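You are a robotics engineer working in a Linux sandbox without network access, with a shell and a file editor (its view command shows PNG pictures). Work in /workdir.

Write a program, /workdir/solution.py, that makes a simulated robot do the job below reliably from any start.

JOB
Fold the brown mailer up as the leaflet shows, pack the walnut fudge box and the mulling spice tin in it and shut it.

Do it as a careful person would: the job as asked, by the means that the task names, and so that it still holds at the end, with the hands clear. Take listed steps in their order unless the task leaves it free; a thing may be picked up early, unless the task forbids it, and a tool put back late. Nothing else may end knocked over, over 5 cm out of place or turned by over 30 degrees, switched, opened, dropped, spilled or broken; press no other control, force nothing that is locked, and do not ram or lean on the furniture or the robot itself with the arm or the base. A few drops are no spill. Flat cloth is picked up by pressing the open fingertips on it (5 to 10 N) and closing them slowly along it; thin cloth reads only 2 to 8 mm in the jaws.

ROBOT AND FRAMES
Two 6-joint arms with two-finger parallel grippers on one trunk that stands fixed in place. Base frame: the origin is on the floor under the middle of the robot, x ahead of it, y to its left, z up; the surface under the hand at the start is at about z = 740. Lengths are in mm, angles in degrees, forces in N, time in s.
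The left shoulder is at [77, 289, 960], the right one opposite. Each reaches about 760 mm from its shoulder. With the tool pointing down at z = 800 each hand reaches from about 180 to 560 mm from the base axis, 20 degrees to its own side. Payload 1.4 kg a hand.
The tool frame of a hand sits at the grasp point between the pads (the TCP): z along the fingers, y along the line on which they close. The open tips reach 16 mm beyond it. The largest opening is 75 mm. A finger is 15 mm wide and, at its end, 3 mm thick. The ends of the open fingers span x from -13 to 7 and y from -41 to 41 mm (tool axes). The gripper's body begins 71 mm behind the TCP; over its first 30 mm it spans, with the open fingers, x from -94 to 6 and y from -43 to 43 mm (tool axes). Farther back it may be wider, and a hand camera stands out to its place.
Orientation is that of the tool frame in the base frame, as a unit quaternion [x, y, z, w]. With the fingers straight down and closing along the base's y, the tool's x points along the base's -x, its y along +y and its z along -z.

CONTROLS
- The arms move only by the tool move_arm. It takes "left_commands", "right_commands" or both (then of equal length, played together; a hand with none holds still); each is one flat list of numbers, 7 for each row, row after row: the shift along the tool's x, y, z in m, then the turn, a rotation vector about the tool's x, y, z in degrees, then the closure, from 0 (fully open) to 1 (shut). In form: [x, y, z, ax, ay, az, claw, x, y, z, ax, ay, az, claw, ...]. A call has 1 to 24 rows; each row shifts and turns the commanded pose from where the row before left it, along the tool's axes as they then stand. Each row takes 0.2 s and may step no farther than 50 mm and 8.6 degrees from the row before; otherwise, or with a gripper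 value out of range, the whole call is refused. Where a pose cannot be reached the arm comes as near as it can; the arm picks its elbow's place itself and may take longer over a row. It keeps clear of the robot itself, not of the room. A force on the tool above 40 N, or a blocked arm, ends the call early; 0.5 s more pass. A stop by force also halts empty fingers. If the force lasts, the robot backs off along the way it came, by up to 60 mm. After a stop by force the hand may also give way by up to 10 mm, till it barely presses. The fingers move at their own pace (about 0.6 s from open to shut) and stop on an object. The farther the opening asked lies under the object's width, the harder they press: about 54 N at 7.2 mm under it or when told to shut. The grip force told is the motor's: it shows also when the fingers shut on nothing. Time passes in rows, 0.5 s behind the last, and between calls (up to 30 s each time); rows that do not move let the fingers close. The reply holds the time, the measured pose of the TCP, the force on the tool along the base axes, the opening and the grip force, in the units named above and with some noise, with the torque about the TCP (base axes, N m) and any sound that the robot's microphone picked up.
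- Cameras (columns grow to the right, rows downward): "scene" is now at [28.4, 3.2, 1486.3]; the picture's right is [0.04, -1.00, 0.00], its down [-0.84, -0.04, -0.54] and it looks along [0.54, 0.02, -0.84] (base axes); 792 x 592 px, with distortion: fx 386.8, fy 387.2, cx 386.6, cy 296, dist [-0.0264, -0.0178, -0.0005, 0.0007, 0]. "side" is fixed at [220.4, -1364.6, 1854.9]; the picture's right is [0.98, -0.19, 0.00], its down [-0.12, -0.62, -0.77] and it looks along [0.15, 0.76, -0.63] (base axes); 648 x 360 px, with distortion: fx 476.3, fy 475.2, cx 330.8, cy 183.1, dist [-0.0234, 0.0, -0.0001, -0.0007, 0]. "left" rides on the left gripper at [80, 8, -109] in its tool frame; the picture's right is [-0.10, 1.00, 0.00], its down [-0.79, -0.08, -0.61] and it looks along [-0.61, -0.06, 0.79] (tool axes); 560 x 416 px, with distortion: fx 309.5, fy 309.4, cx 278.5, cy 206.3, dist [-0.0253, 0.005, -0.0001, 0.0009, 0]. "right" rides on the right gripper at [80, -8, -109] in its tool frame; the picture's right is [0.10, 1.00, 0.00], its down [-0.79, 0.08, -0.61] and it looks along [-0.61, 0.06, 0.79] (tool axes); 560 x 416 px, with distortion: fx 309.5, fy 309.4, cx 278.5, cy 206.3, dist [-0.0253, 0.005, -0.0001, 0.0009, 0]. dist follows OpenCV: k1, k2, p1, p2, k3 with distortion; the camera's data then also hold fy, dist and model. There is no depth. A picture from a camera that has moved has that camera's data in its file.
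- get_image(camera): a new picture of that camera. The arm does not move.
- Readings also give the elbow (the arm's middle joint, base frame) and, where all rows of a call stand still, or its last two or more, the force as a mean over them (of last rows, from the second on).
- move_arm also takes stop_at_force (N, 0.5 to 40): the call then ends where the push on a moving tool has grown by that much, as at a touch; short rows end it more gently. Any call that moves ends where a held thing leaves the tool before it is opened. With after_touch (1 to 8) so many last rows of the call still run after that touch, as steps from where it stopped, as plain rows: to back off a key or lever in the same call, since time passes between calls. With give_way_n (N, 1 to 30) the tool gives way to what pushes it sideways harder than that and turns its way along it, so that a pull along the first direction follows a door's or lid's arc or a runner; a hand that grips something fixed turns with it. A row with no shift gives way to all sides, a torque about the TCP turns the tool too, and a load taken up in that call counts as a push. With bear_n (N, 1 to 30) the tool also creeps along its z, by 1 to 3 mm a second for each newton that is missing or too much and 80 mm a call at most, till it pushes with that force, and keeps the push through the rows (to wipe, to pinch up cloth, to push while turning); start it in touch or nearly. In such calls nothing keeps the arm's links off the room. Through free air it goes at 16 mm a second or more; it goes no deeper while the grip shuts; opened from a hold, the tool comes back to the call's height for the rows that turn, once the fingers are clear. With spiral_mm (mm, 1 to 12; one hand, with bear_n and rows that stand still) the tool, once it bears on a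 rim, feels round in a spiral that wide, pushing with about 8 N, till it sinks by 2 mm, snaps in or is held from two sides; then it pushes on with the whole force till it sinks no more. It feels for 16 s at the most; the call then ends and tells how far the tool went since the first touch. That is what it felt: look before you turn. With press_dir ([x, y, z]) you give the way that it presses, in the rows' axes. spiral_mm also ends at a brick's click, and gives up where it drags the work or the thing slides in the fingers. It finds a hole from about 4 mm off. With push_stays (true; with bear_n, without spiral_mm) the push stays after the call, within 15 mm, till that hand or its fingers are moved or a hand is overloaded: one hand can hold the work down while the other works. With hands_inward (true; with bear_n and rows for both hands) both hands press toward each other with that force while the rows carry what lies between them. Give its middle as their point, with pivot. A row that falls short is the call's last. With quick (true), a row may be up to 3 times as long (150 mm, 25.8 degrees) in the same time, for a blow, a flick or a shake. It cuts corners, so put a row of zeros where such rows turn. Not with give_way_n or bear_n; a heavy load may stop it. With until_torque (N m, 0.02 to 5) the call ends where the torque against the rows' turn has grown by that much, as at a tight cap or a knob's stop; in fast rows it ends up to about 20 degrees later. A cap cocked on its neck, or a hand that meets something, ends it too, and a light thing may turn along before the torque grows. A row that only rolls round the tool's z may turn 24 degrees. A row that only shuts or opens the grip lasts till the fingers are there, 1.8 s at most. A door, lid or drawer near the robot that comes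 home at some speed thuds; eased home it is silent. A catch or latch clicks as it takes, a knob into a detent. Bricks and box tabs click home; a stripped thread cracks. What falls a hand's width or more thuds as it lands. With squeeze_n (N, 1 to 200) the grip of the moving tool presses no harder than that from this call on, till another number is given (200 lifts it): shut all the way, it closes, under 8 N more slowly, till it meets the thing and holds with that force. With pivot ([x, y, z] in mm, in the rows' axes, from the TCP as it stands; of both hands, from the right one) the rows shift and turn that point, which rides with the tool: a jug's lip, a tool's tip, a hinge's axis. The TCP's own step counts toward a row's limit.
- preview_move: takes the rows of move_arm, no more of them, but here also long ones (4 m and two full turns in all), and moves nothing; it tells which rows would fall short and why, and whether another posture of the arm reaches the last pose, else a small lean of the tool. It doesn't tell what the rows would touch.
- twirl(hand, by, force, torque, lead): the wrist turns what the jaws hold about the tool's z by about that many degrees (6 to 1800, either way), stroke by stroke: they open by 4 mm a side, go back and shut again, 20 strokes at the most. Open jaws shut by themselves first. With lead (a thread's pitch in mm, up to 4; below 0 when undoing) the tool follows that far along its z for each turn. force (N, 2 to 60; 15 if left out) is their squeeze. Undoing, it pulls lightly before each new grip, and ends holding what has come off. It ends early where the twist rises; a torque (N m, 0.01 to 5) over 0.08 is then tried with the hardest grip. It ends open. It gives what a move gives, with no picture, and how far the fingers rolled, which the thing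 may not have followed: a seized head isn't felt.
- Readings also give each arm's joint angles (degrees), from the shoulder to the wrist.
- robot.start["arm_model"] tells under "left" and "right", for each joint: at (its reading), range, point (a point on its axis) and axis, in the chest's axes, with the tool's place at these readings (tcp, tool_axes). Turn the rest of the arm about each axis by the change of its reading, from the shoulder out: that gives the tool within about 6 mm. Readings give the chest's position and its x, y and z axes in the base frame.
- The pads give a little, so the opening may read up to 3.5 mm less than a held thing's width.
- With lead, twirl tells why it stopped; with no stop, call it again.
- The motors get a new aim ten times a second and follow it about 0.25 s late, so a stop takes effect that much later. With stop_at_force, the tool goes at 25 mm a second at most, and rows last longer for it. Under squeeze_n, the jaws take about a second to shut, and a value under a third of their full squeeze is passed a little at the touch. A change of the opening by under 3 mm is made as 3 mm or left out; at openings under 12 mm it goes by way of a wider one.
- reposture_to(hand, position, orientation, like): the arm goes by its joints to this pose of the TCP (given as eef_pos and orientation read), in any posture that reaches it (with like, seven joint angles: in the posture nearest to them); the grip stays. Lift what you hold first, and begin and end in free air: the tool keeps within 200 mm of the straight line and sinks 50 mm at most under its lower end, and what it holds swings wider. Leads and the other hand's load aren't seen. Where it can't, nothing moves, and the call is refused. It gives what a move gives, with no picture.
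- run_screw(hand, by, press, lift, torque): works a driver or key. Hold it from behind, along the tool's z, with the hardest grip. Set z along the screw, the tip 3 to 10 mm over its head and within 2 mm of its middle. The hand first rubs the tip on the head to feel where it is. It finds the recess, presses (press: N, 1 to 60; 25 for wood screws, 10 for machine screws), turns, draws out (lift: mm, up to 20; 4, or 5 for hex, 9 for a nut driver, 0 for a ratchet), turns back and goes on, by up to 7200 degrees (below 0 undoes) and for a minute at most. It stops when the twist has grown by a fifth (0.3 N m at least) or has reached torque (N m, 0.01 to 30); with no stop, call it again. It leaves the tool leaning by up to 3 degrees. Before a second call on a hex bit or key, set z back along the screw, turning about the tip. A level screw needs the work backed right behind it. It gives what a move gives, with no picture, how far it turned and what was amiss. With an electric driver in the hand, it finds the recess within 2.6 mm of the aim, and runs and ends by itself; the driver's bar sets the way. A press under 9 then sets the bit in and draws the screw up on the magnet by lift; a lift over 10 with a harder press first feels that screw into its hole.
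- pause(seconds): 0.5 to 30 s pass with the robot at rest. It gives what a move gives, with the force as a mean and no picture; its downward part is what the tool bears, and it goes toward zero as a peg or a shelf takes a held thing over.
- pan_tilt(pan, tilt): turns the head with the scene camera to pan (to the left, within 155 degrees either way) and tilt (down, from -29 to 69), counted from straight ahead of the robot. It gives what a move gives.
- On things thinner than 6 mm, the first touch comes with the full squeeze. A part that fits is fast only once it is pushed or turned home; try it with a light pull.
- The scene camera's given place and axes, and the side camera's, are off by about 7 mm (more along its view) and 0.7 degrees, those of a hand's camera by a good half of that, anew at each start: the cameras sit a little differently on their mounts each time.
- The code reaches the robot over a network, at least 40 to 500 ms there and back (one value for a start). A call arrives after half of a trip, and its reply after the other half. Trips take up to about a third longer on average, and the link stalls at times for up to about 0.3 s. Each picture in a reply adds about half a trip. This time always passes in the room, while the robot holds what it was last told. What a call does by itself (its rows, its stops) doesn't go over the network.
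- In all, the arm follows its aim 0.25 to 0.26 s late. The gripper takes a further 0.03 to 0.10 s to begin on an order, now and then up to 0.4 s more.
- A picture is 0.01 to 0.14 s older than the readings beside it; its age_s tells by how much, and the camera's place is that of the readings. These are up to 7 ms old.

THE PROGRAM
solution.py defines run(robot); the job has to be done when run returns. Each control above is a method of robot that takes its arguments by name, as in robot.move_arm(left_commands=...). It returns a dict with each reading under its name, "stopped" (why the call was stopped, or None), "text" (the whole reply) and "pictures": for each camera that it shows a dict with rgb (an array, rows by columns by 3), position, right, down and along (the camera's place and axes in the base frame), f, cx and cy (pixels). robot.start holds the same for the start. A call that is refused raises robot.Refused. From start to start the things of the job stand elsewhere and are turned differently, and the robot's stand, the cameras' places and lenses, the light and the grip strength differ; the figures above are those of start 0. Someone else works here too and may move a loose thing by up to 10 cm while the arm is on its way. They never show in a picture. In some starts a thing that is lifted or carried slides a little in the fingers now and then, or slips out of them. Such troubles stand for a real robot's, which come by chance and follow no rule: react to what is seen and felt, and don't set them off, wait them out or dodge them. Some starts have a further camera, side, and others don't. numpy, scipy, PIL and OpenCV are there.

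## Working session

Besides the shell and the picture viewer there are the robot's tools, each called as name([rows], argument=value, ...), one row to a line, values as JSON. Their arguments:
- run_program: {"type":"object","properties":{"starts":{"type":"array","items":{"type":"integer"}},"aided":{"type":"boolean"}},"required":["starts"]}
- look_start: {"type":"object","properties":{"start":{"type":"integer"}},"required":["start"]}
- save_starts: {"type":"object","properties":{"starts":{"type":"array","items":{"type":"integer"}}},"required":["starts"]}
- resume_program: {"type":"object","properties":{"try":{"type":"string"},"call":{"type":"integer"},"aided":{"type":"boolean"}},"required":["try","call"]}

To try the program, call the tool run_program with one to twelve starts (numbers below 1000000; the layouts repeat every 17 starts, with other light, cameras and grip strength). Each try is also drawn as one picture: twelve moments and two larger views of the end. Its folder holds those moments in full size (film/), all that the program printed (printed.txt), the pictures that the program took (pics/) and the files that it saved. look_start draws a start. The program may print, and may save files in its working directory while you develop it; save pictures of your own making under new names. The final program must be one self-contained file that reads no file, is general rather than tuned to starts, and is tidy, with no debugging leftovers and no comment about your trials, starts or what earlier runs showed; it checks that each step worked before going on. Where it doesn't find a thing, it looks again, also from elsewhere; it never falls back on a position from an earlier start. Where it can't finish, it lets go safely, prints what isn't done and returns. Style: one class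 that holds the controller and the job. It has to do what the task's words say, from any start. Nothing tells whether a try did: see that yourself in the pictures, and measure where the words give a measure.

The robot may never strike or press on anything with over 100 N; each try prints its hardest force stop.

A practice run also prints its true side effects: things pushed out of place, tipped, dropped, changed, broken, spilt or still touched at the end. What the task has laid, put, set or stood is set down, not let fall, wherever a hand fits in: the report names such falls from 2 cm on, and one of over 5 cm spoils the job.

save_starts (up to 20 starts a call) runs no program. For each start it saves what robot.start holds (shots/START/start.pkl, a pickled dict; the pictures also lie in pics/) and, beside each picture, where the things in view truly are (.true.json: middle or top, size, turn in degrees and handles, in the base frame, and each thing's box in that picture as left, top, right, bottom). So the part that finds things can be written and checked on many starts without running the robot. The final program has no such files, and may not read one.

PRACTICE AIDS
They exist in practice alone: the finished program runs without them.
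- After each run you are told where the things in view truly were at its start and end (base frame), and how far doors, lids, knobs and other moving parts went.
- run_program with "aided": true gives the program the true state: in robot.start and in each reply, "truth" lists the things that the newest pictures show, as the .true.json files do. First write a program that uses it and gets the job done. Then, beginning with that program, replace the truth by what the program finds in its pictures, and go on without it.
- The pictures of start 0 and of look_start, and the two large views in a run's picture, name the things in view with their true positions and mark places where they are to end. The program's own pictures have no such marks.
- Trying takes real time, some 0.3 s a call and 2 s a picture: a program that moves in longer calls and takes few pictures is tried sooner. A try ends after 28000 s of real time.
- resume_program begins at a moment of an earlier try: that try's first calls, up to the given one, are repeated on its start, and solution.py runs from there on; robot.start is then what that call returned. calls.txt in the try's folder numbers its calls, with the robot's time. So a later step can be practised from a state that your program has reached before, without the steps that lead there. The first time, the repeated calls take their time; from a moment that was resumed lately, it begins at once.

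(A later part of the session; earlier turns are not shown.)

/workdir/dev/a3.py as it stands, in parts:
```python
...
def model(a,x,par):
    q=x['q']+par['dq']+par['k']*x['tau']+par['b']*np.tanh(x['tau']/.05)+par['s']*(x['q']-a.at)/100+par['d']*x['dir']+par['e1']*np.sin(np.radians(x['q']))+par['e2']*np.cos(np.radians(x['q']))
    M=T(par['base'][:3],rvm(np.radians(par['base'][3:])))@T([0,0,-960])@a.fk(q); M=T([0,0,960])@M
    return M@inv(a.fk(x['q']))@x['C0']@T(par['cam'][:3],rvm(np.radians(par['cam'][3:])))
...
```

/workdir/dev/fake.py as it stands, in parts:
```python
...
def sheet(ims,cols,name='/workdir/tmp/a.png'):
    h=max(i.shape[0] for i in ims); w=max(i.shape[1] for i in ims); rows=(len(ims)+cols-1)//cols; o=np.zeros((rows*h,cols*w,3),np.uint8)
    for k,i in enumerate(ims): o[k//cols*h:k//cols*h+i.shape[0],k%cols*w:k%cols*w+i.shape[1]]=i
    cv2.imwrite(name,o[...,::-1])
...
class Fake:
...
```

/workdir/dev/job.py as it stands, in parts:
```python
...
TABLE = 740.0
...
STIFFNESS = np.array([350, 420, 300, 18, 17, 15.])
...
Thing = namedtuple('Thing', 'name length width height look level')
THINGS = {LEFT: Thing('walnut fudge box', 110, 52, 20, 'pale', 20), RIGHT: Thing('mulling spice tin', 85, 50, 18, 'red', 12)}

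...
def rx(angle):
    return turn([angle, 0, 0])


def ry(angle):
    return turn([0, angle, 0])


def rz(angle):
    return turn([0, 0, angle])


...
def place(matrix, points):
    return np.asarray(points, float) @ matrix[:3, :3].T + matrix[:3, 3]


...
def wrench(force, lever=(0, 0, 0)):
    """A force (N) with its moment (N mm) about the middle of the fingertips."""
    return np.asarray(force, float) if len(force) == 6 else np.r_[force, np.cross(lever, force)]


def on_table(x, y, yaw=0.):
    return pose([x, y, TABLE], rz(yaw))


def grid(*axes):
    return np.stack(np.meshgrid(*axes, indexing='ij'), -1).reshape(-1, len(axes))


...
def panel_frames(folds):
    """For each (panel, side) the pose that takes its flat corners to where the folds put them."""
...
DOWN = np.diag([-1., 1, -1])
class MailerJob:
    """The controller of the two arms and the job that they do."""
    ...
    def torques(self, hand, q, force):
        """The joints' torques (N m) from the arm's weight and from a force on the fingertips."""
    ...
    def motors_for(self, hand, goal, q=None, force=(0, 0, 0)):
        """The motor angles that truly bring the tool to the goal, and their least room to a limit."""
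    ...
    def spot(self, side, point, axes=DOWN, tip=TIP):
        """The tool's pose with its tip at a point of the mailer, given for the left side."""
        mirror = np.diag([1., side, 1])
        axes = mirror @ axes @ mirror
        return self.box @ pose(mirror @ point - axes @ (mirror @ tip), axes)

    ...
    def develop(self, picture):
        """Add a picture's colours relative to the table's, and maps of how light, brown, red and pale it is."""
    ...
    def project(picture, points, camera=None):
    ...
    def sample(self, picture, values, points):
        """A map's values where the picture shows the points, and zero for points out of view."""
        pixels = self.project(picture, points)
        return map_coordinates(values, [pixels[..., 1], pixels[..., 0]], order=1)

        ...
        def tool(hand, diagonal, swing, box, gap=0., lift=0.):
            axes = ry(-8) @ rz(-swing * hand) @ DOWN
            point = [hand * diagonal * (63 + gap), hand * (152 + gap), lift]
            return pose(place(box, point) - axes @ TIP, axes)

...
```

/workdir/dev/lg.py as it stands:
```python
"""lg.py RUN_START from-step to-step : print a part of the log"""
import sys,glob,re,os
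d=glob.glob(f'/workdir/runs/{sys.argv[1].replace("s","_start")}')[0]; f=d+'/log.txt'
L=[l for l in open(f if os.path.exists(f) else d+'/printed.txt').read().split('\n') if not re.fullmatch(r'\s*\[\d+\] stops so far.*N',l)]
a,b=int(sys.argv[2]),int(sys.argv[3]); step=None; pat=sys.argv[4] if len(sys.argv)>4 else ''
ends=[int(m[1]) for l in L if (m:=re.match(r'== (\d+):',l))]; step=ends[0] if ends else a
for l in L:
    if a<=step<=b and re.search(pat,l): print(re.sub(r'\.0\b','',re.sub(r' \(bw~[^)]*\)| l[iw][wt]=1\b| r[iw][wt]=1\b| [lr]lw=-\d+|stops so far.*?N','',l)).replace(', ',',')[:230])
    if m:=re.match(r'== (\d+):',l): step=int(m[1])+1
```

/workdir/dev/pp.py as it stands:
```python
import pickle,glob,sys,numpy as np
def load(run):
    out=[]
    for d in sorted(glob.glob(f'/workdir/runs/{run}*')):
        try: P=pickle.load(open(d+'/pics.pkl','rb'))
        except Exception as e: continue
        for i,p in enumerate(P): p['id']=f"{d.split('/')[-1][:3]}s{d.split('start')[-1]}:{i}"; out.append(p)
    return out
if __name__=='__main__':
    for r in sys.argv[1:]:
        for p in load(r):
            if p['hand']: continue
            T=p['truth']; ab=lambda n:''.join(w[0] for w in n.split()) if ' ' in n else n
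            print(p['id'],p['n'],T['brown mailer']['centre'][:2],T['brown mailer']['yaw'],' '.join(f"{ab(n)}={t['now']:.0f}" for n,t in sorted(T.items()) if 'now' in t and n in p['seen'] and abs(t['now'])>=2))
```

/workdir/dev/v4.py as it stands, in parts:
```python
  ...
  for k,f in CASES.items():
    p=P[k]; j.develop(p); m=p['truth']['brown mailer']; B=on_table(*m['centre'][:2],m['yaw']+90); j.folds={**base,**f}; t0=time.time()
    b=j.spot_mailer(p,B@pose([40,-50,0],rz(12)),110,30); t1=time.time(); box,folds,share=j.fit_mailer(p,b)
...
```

View /workdir/tmp/a.png

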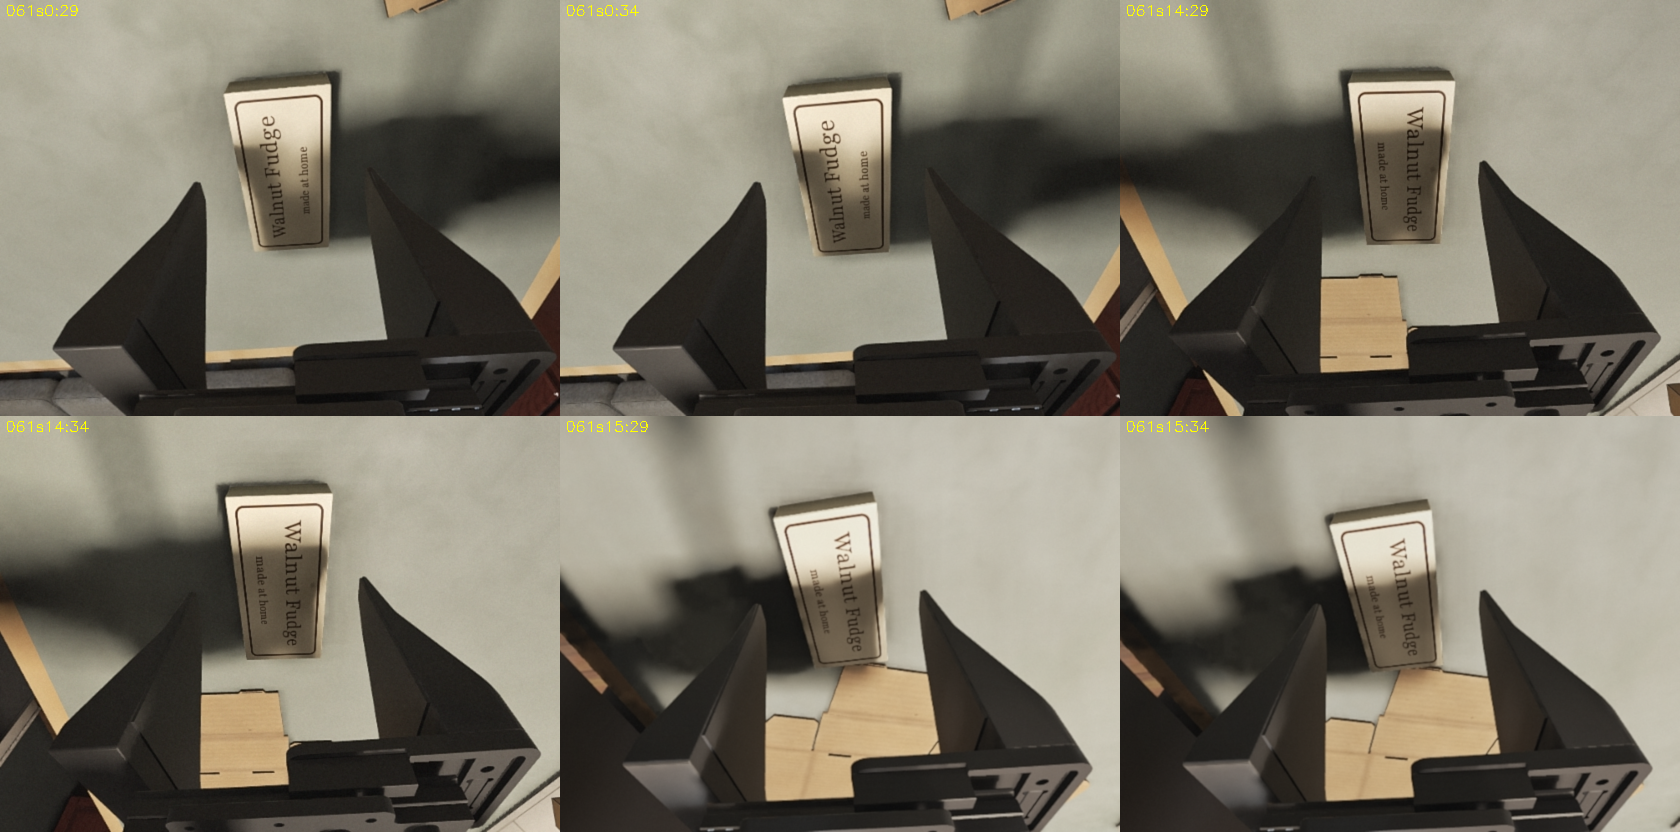

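```bash
cd /workdir/dev && cat v4.py | head -30; ls ../shots | tr '\n' ' '; cat > v7.py <<'E'
from fake import *
import pp
J=MailerJob.__new__(MailerJob)
ims=[]
for p in pp.load('061')+pp.load('056')+pp.load('055'):
    if p['hand'] in(1,None) and 'walnut fudge box' in p['seen']:
        t=p['truth']['walnut fudge box']; tool=p['tools'][1][0]
        inbox=np.linalg.norm(np.array(t['centre'][:2])-p['truth']['brown mailer']['centre'][:2])<60
        if (p['hand']==1 and tool[2,3]<830 and p['n']>70) or (not p['hand'] and (p['id'].endswith(':0') or inbox)):
            J.develop(p); s=gaussian_filter(p['rgb'].astype(float),(.7,.7,0))+6
            w=np.log(s[...,0]/s[...,2]); T=J.sample(p,w,grid(np.arange(200,640,10),np.arange(-600,601,10),[TABLE])); w-=np.percentile(T[T!=0],30)
            c=J.project(p,np.array([t['centre']],float))[0].astype(int); r=110 if p['hand'] else 55
            im=np.dstack([np.clip(w*500+60,0,255)]*3).astype(np.uint8); both=np.hstack([cv2.resize(cv2.getRectSubPix(a,(2*r,2*r),tuple(map(float,c))),(140,140)) for a in(p['rgb'],im)])
            cv2.putText(both,p['id'],(5,15),0,.4,(255,255,0),1); ims.append(both)
sheet(ims[:24],6)
E
python3 v7.py
```

```text
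from fake import *
import pp,time
def err(a,b,mod=360): e=twist_of(inverse(a)@b); return np.round([e[0],e[1],(e[5]+mod/2)%mod-mod/2],1)
W={('back',0):64}; W2={**W,('front',0):85}; EL={**W2,('back',0):60,('back ear',1):88,('front ear',1):88}; E={**EL,('back ear',-1):88,('front ear',-1):88}
def side(h): return {('outer',h):90,('top',h):90,('inner',h):90}
S1={**E,('back',0):88,('front',0):89,**side(-1)}; S2={**S1,('back',0):89.5,**side(1)}
base={('lid',0):0,('tuck',0):0,('wing',1):-8,('wing',-1):-8}
T1={**S2,('tuck',0):48,('wing',1):94}; T2={**T1,('wing',-1):94}; SH={**T2,('lid',0):90,('tuck',0):90}
CASES={'036s9:0':W,'036s9:1':W2,'053s9:0':S2,'054s4:1':W,'054s4:2':W2,'054s4:3':EL,'054s4:4':E,'054s4:5':S2,'056s4:2':S2,'056s4:3':S2,'059s4:0':{**S2,('tuck',0):48},'059s4:1':T1,'059s4:2':T2,'060s4:0':SH,'052s9:0':S2,'044s9:0':S1,'056s4:6':SH,'057s4:2':SH,'058s4:2':SH,'059s4:4':SH}
P={p['id']:p for r in ('036','044','052','053','054','056','057','058','059','060') for p in pp.load(r)}
j=Fake(4).k
def short(f): return ' '.join(f"{''.join(w[0] for w in k[0].split()) if ' ' in k[0] else k[0]}{' LR'[k[1]].strip()}={v:.0f}" for k,v in f.items() if k[0] in('back','lid','tuck','wing'))
if __name__=='__main__':
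  for k,f in CASES.items():
    p=P[k]; j.develop(p); m=p['truth']['brown mailer']; B=on_table(*m['centre'][:2],m['yaw']+90); j.folds={**base,**f}; t0=time.time()
    b=j.spot_mailer(p,B@pose([40,-50,0],rz(12)),110,30); t1=time.time(); box,folds,share=j.fit_mailer(p,b)
    print(k,err(B,b),err(B,box),f'{share:.2f}',short(folds),f't={t1-t0:.1f},{time.time()-t1:.1f}')
0 1 10 11 12 13 14 15 16 2 3 4 5 6 7 8 9 
```

View /workdir/tmp/a.png

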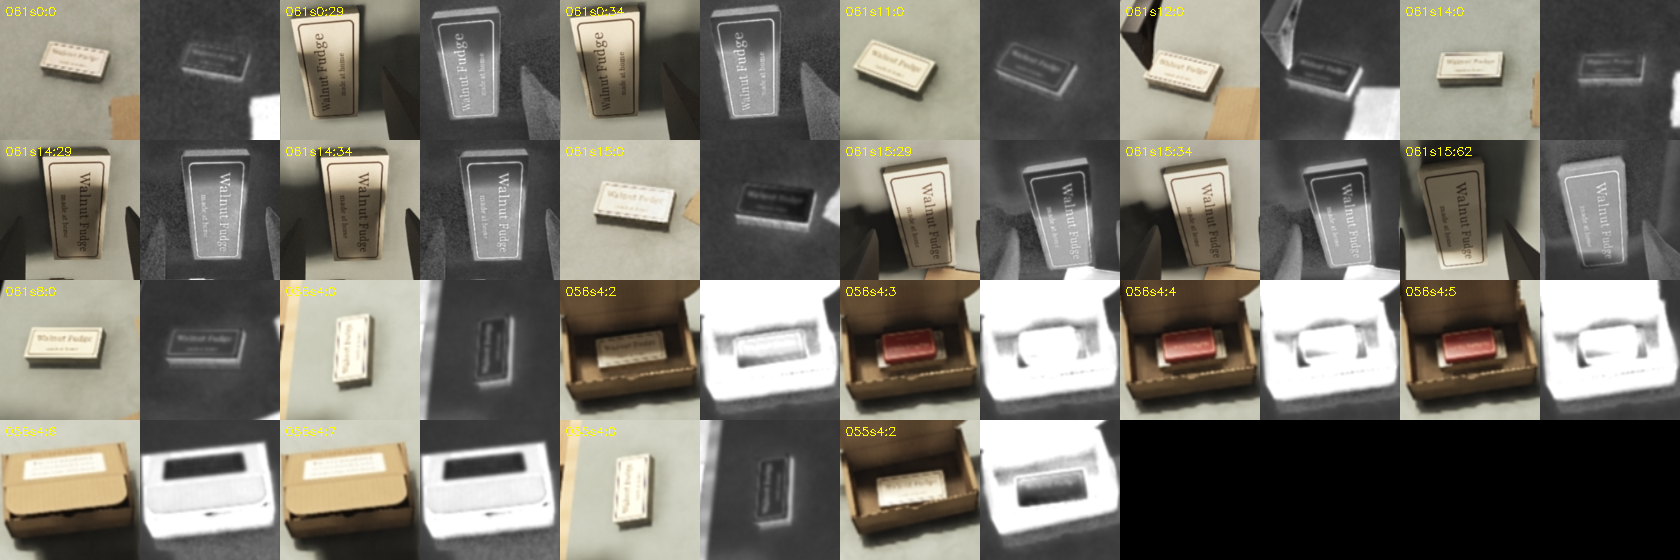

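```bash
cd /workdir
python3 dev/lg.py 061s0 5 5 | cut -c1-150 | head -18; echo ----; python3 dev/lg.py 061s8 6 6 | cut -c1-150 | head -16
```

```text
## raise the back wall
124 up box [365,4,742] -87 0 bw=26 lbe=9 rbe=7
     l [112.1,113.3,30.4]/[55.7,114.4,3.4] F[2,0,19] w60 g7 r [57.3,-117.8,4.7]/[111,-118.9,31.4] F[1,0,15] w58 g5
125 top box [363,4,742] -87 0 bw=5
     l [91.3,114.3,40.3]/[58.4,115.1,4.3] F[4,-2,9] w46 g0 r [57.6,-120.8,4]/[89.8,-120.9,40.3] F[1,1,9] w46 g0
128 up box [365,4,742] -87 0 bw=33 lbe=8 lid=-2 rbe=7
     l [112.4,112,30.3]/[55.5,113.1,3.6] F[2,1,18] w60 g6 r [55,-117.9,4]/[111.5,-118.8,31] F[1,-3,20] w60 g6
129 top box [362,3,742] -87 0 bw=7 lbe=1 rbe=1
     l [92.4,114.6,40.3]/[59.4,115.5,4.3] F[2,0,12] w46 g0 r [57.8,-120.3,4.1]/[90.3,-120.2,40.5] F[4,4,6] w46 g0
132 up box [363,2,742] -87 0 bw=34 lbe=7 lid=-2 rbe=7
     l [112.5,114.7,29.8]/[59.3,115.7,4.3] F[4,-2,11] w57 g5 r [59.5,-116.1,4.7]/[112.4,-116.6,30.7] F[2,-1,13] w57 g5
133 top box [362,2,741] -87 0 bw=58 lbe=4 low=1 lid=-2 rbe=4 row=1
     l [98.1,115.1,46.8]/[60,116,3.9] F[4,-3,11] w55 g16 r [58.4,-118.5,3.7]/[96.3,-118.8,46.7] F[4,4,9] w55 g16
134 regrip box [365,4,741] -89 0 bw=57 lbe=6 lid=-2 rbe=4
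     l [92,115.5,2]/[39.4,114.6,3.4] F[-1,1,13] w50 g1 r [58.3,-117.9,2.9]/[96.9,-117.9,45.9] F[0,1,15] w55 g17
135 regrip box [366,3,742] -88 0 bw=48 lbe=18 lid=-2 rbe=5
     l [96.4,115.1,3.8]/[52.1,114.4,3.6] F[1,1,15] w42 g1 r [52,-112.9,3.5]/[100.2,-112.8,4.1] F[2,0,13] w46 g1
raise the back wall: the left hand cannot reach [420. 128. 756.] [ 24.  48. 159. -91.  68. -71.]
----
## raise the front wall
149 up box [368,-6,741] -89 0 bw=74 fw=29 lbe=11 lfe=1 low=1 rbe=-0 rfe=1
     l [-53,86.7,3.4]/[-114,85.3,32.4] F[0,1,23] w65 g7 r [-111.1,-84.3,32.1]/[-53.5,-84,4.1] F[-1,-2,21] w62 g6
150 top box [369,-6,741] -89 0 bw=67 fw=42 lbe=11 lfe=1 low=1 rbe=-0 rfe=1
     l [-60,87.9,4.8]/[-105.4,86.2,44.7] F[-1,0,16] w58 g12 r [-102.1,-85.4,45.1]/[-56.3,-85.5,5.1] F[-2,-2,17] w58 g12
151 regrip box [369,-7,742] -89 0 bw=67 fw=18 lbe=11 lfe=-1 rbe=-0 rfe=1
     l [-58.6,114.7,4.4]/[-114.8,115.7,6.5] F[-3,4,20] w54 g16 r [-93.5,-84.5,34.5]/[-57.1,-84.2,4.2] F[-2,0,12] w45 g0
152 regrip box [371,-6,742] -88 0 bw=67 fw=18 lbe=11 lfe=-1 rbe=-0 rfe=1
     l [-57.6,114.8,4.2]/[-113.4,116.7,6.3] F[-3,2,18] w53 g17 r [-112.1,-113.1,5.1]/[-55.9,-112.1,4.1] F[-5,-3,20] w54 g15
153 over box [371,-6,741] -88 0 bw=67 fw=69 lbe=11 lfe=-11 rbe=-0 rfe=-4
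     l [-60.8,118.1,5.1]/[-93.1,117.2,47.8] F[-2,-2,17] w51 g13 r [-92.2,-112.7,47.3]/[-57,-112.6,3.5] F[-4,-1,19] w54 g17
154 loose box [372,-5,743] -88 1 bw=67 fw=72 lbe=11 lfe=-13 low=1 rbe=-0 rfe=-1 row=-2
     l [-66.3,117.7,12.3]/[-92.6,116.2,48.7] F[-3,2,23] w42 g14 r [-96.6,-116,53]/[-44.1,-115.9,9.3] F[-1,0,2] w66 g0
157 press box [373,-5,745] -88 2 bw=67 fw=76 lbe=11 lfe=-14 low=2 rbe=-0 rfe=-1 row=-2
     l [-69.5,116.6,18.4]/[-91.3,115.4,49.9] F[-2,3,25] w36 g16 r [-16,-49.7,22.9] F[0,0,1] w0 g0
158 dwelt box [373,-5,745] -87 2 bw=67 fw=76 lbe=11 lfe=-14 low=2 rbe=-0 rfe=-1 row=-2
```

```bash
cd /workdir
f() { python3 dev/lg.py $1 $2 $2 | python3 -c "
import sys,re
L=sys.stdin.read().split('\n'); out=[]
for l in L:
    l=re.sub(r' (lbe|lfe|rbe|rfe|$3)=-?\d+','',l); l=re.sub(r'\(the readings.*|; the commanded.*','',l); l=re.sub(r'(\d)\.\d',r'\1',l)
    if l.startswith('     ') and out: out[-1]+=' |'+l.strip()
    else: out.append(l)
print('\n'.join(o[:170] for o in out[$4]))"; }; f 061s14 10 'riw|row|rwt' 2:17; echo; f 061s11 9 'liw|low|lwt' 4:20
```

```text
267 tilt box [399,-3,756] -88 4 bw=90 fw=89 low=0 |l [-12,240,9] F[1,0,-1] w0 g22 r [-59,-50,33] F[1,0,-2] w2 g30
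269 under box [400,-4,742] -88 0 bw=90 fw=89 liw=4 low=9 lwt=5 |l [-12,213,7] F[0,2,-1] w0 g22 r [-59,-46,20] F[1,-1,16] w2 g30
270 side box [400,-4,742] -88 0 fw=89 liw=4 low=84 lwt=5 |l [-14,105,86] F[0,1,1] w0 g21
271 bent box [400,-4,741] -89 0 fw=89 liw=12 low=90 lwt=80 |l [1,100,35]/[1,53,67] F[0,0,1] w55 g0
272 low box [401,-4,741] -89 0 bw=90 fw=89 liw=53 low=90 lwt=99 |l [18,101,20]/[18,66,22] F[-1,0,2] w32 g1
273 fork box [401,-4,742] -89 0 bw=90 fw=89 liw=64 low=89 lwt=97 |l [18,101,20]/[18,75,22] F[2,-3,0] w24 g10
274 risen box [400,-4,742] -89 0 bw=90 fw=89 liw=71 low=89 lwt=92 |l [17,99,21]/[18,75,23] F[-1,3,1] w22 g50
275 shut box [401,-4,742] -89 0 bw=90 fw=89 liw=74 low=89 lwt=90 |l [16,99,21]/[17,76,23] F[1,2,1] w21 g46
277 pressed box [400,-4,741] -88 0 bw=90 fw=89 liw=75 low=89 lwt=89 |l [23,102,18]/[22,78,18] F[-5,-1,11] w22 g7
278 pressed box [400,-4,741] -88 0 bw=90 fw=89 liw=75 low=89 lwt=89 |l [25,101,16]/[25,76,18] F[-4,1,16] w23 g10
279 pressed box [400,-4,741] -88 0 bw=90 fw=89 liw=76 low=89 lwt=89 |l [24,101,15]/[24,76,17] F[-3,1,21] w23 g10
280 pressed box [400,-4,741] -88 0 bw=90 fw=89 liw=76 low=89 lwt=88 |l [23,102,12]/[23,77,13] F[-7,2,26] w23 g10
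284 seated box [399,-3,741] -88 0 fw=90 liw=49 low=64 lwt=66 |l [-13,92,66] F[-3,2,24] w0 g44
285 off box [399,-3,742] -88 0 fw=90 liw=44 low=50 lwt=55 |l [-16,93,91] F[2,-3,-1] w0 g44
   survey share 00 off[ 1 -0  0] front=89 back=89 feL=88 feR=88 beL=88 beR=88 outerL=52 outerR=90 fit-back 91

225 side box [403,-4,742] -91 0 bw=62 fw=87 riw=4 row=82 rwt=5 |r [-17,-107,81] F[0,-1,2] w0 g22
226 bent box [404,-4,741] -91 0 bw=62 fw=87 riw=58 row=90 rwt=42 |r [2,-53,62]/[3,-99,31] F[-2,-3,4] w53 g1
233 clamped box [404,-4,742] -91 0 bw=62 fw=85 riw=63 row=90 rwt=41 |l [34,93,34] F[-1,1,0] w2 g28
234 propped box [405,-4,741] -92 0 bw=90 riw=61 row=89 rwt=45 |l [25,92,18] F[-6,4,27] w2 g29
235 eased box [405,-4,741] -93 0 bw=86 riw=61 row=89 rwt=46 |l [24,93,20] F[-4,3,6] w2 g28
236 low box [407,-4,741] -92 0 bw=86 fw=84 riw=92 row=88 rwt=64 |r [18,-67,16]/[19,-102,14] F[-3,0,6] w32 g1
237 fork box [407,-5,742] -92 0 bw=86 riw=101 row=89 rwt=65 |r [20,-77,18]/[21,-102,16] F[1,2,-3] w23 g1
238 risen box [407,-5,742] -92 0 bw=86 riw=112 row=90 rwt=66 |r [20,-87,18]/[20,-100,18] F[0,2,-2] w12 g1
239 shut box [407,-6,742] -92 0 bw=86 riw=112 row=90 rwt=68 |r [20,-89,17]/[20,-100,17] F[1,2,-1] w8 g55
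  [241] heard: click,click
241 pressed box [407,-6,741] -91 0 bw=86 riw=95 row=90 rwt=85 |r [21,-89,14]/[21,-101,14] F[-12,-2,26] w9 g10
245 seated box [408,-7,742] -91 0 bw=86 fw=88 riw=94 row=90 rwt=86 |r [-23,-88,62]/[-23,-98,62] F[-5,0,23] w8 g55
246 off box [405,-17,756] -93 7 bw=91 riw=98 row=90 rwt=82 |r [-21,-81,89]/[-20,-92,89] F[2,1,-8] w8 g55
   survey share 00 off[272 377.   -1] front=89 back=89 feL=88 feR=88 beL=88 beR=88 outerR=90 fit-back 88
251 true box [274,-355,861] -88 26 bw=91 fw=88 lid=-1 riw=99 row=90 rwt=81
   survey share 01 off[ 26 406 -28] front=89 back=89 feL=88 feR=88 beL=88 beR=88 outerR=90 fit-back 89
```

```bash
cd /workdir
cd dev; sed -n 1,30p fake.py | cut -c1-170; cat > t20.py <<'E'
from fake import *
j=Fake(4).k
print(j.model[1]['range'].T)
j.box=on_table(395,0)
for lean in (55,65,75,82):
    for T,roll in ((0,0),(40,40),(60,60),(80,78),(100,58),(100,78),(115,90)):
        fr=panel_frames({('back',0):90,('tuck',0):T})['tuck',0]
        axes=ry(-roll)@rx(-lean)@rz(-90)@DOWN
        g=j.spot(1,place(fr,[272,45,0]),axes,[5,3,16]); f=fr[:3,2]*-5
        q,room=j.motors_for(1,g,None,wrench(f)); give=np.degrees(j.torques(1,q,wrench(f))[1]/STIFFNESS)
        print(lean,T,roll,q.round(),round(room),give.round(1)[3:5])
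E
python3 t20.py
```

```text
import sys; sys.path.insert(0,'/workdir/dev')
from job import *
from scipy.spatial import ConvexHull
def boxpts(x,y,z): return np.array([[a,b,c] for a in x for b in y for c in z],float)
def hand_parts(w):
    parts=[]
    for s in(1,-1):
        sec=[(16,-3,6,2.5),(0,-15,6,5),(-20,-35,6,10),(-35,-50,6,18),(-52,-94,6,28),(-66,-94,6,28)]
        for a,b in zip(sec,sec[1:]):
            parts.append(('f%+d'%s,np.vstack([boxpts([x0,x1],[s*w/2,s*min(w/2+t,max(52,w/2+18))],[z]) for z,x0,x1,t in(a,b)])))
    parts.append(('rail',boxpts([-94,6],[-52,52],[-66,-100])))
    t=np.linspace(0,6.28,10); parts.append(('motor',np.array([[-44+31*np.cos(a),31*np.sin(a),z] for a in t for z in(-100,-190)])))
    parts.append(('wrist',boxpts([-80,-8],[-40,40],[-190,-275])))
    parts.append(('cam',boxpts([69,91],[-19,19],[-98,-122]))); parts.append(('stalk',np.vstack([boxpts([70,80],[-6,6],[-112,-120]),boxpts([-15,-5],[-6,6],[-135,-145])])))
    return parts
_c={}
def hand_cloud(w):
    w=round(w)
    if w not in _c:
        P=[];L=[]
        for n,p in hand_parts(w):
            for tri in ConvexHull(p).simplices:
                a,b,c=p[tri]; k=int(max(np.linalg.norm(b-a),np.linalg.norm(c-a),np.linalg.norm(c-b))/(2.5 if n[0]=='f' else 6))+1
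                g=np.array([(i/k,j/k) for i in range(k+1) for j in range(k+1-i)]); q=a+g[:,:1]*(b-a)+g[:,1:]*(c-a); P.append(q); L+=[n]*len(q)
        P=np.vstack(P); _,i=np.unique(np.round(P/1.5),axis=0,return_index=True); _c[w]=(P[i],np.array(L)[i])
    return _c[w]
def polydist(P,c):
    d=np.full(len(P),1e9); ins=np.ones(len(P),bool); sg=np.sign(np.sum(c[:,0]*np.roll(c[:,1],-1)-c[:,1]*np.roll(c[:,0],-1)))
    for a,b in zip(c,np.roll(c,-1,0)):
        e=b-a; t=np.clip((P-a)@e/(e@e),0,1); d=np.minimum(d,np.linalg.norm(P-a-t[:,None]*e,axis=1)); ins&=sg*(e[0]*(P[:,1]-a[1])-e[1]*(P[:,0]-a[0]))>=0
[[-148.  -88.    2.  -88.    2. -118.]
 [ 173.  118.  175.   88.  178.  118.]]
55 0 0 [ 19.  26.  85.  44.  39. -59.] 37 [-3.1  1.6]
55 40 40 [ 26.   2. 132. -12.  54. -66.] 43 [-3.6  1.3]
55 60 60 [ 29.   5. 149. -45.  62. -73.] 26 [-3.9  0.9]
55 80 78 [ 32.  22. 157. -82.  66. -83.] 6 [-4.1  0.3]
55 100 58 [ 30.   9. 151. -50.  62. -72.] 24 [-3.4 -0.7]
55 100 78 [ 32.  26. 157. -86.  66. -83.] 2 [-3.9 -0.4]
55 115 90 [  32.   44.  156. -100.   67.  -90.] -99 [-3.4 -1. ]
65 0 0 [ 16.  24.  94.  32.  29. -56.] 27 [-2.8  1.7]
65 40 40 [ 21.   6. 135. -21.  41. -65.] 39 [-3.3  1.3]
65 60 60 [ 23.  10. 149. -51.  46. -74.] 26 [-3.6  0.8]
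65 80 78 [ 25.  25. 155. -83.  49. -83.] 5 [-3.8  0.3]
65 100 58 [ 24.  14. 150. -57.  47. -73.] 25 [-3.2 -0.9]
65 100 78 [ 25.  29. 155. -88.  50. -83.] 0 [-3.7 -0.6]
65 115 90 [  25.   44.  153. -100.   50.  -90.] -99 [-3.3 -1.2]
75 0 0 [ 13.  24. 103.  13.  20. -48.] 18 [-2.3  2.1]
75 40 40 [ 16.  12. 136. -33.  28. -63.] 26 [-2.9  1.4]
75 60 60 [ 18.  16. 146. -58.  32. -73.] 29 [-3.2  0.9]
75 80 78 [ 19.  29. 151. -84.  34. -83.] 4 [-3.4  0.3]
75 100 58 [ 18.  21. 148. -64.  32. -71.] 24 [-2.9 -1. ]
75 100 78 [ 19.  33. 151. -88.  34. -83.] 0 [-3.2 -0.7]
75 115 90 [  19.   44.  149. -100.   34.  -90.] -99 [-3.  -1.3]
82 0 0 [ 12.  24. 112. -11.  14. -34.] 12 [-1.7  2.6]
82 40 40 [ 14.  17. 136. -45.  20. -57.] 18 [-2.5  1.7]
82 60 60 [ 15.  22. 144. -65.  22. -70.] 20 [-2.8  1.1]
82 80 78 [ 16.  32. 147. -85.  24. -81.] 3 [-3.   0.3]
82 100 58 [ 15.  27. 145. -71.  23. -68.] 17 [-2.6 -1. ]
82 100 78 [ 16.  35. 147. -88.  24. -81.] 0 [-2.9 -0.7]
82 115 90 [ 16.  44. 145. -99.  24. -90.] -11 [-2.7 -1.2]
```

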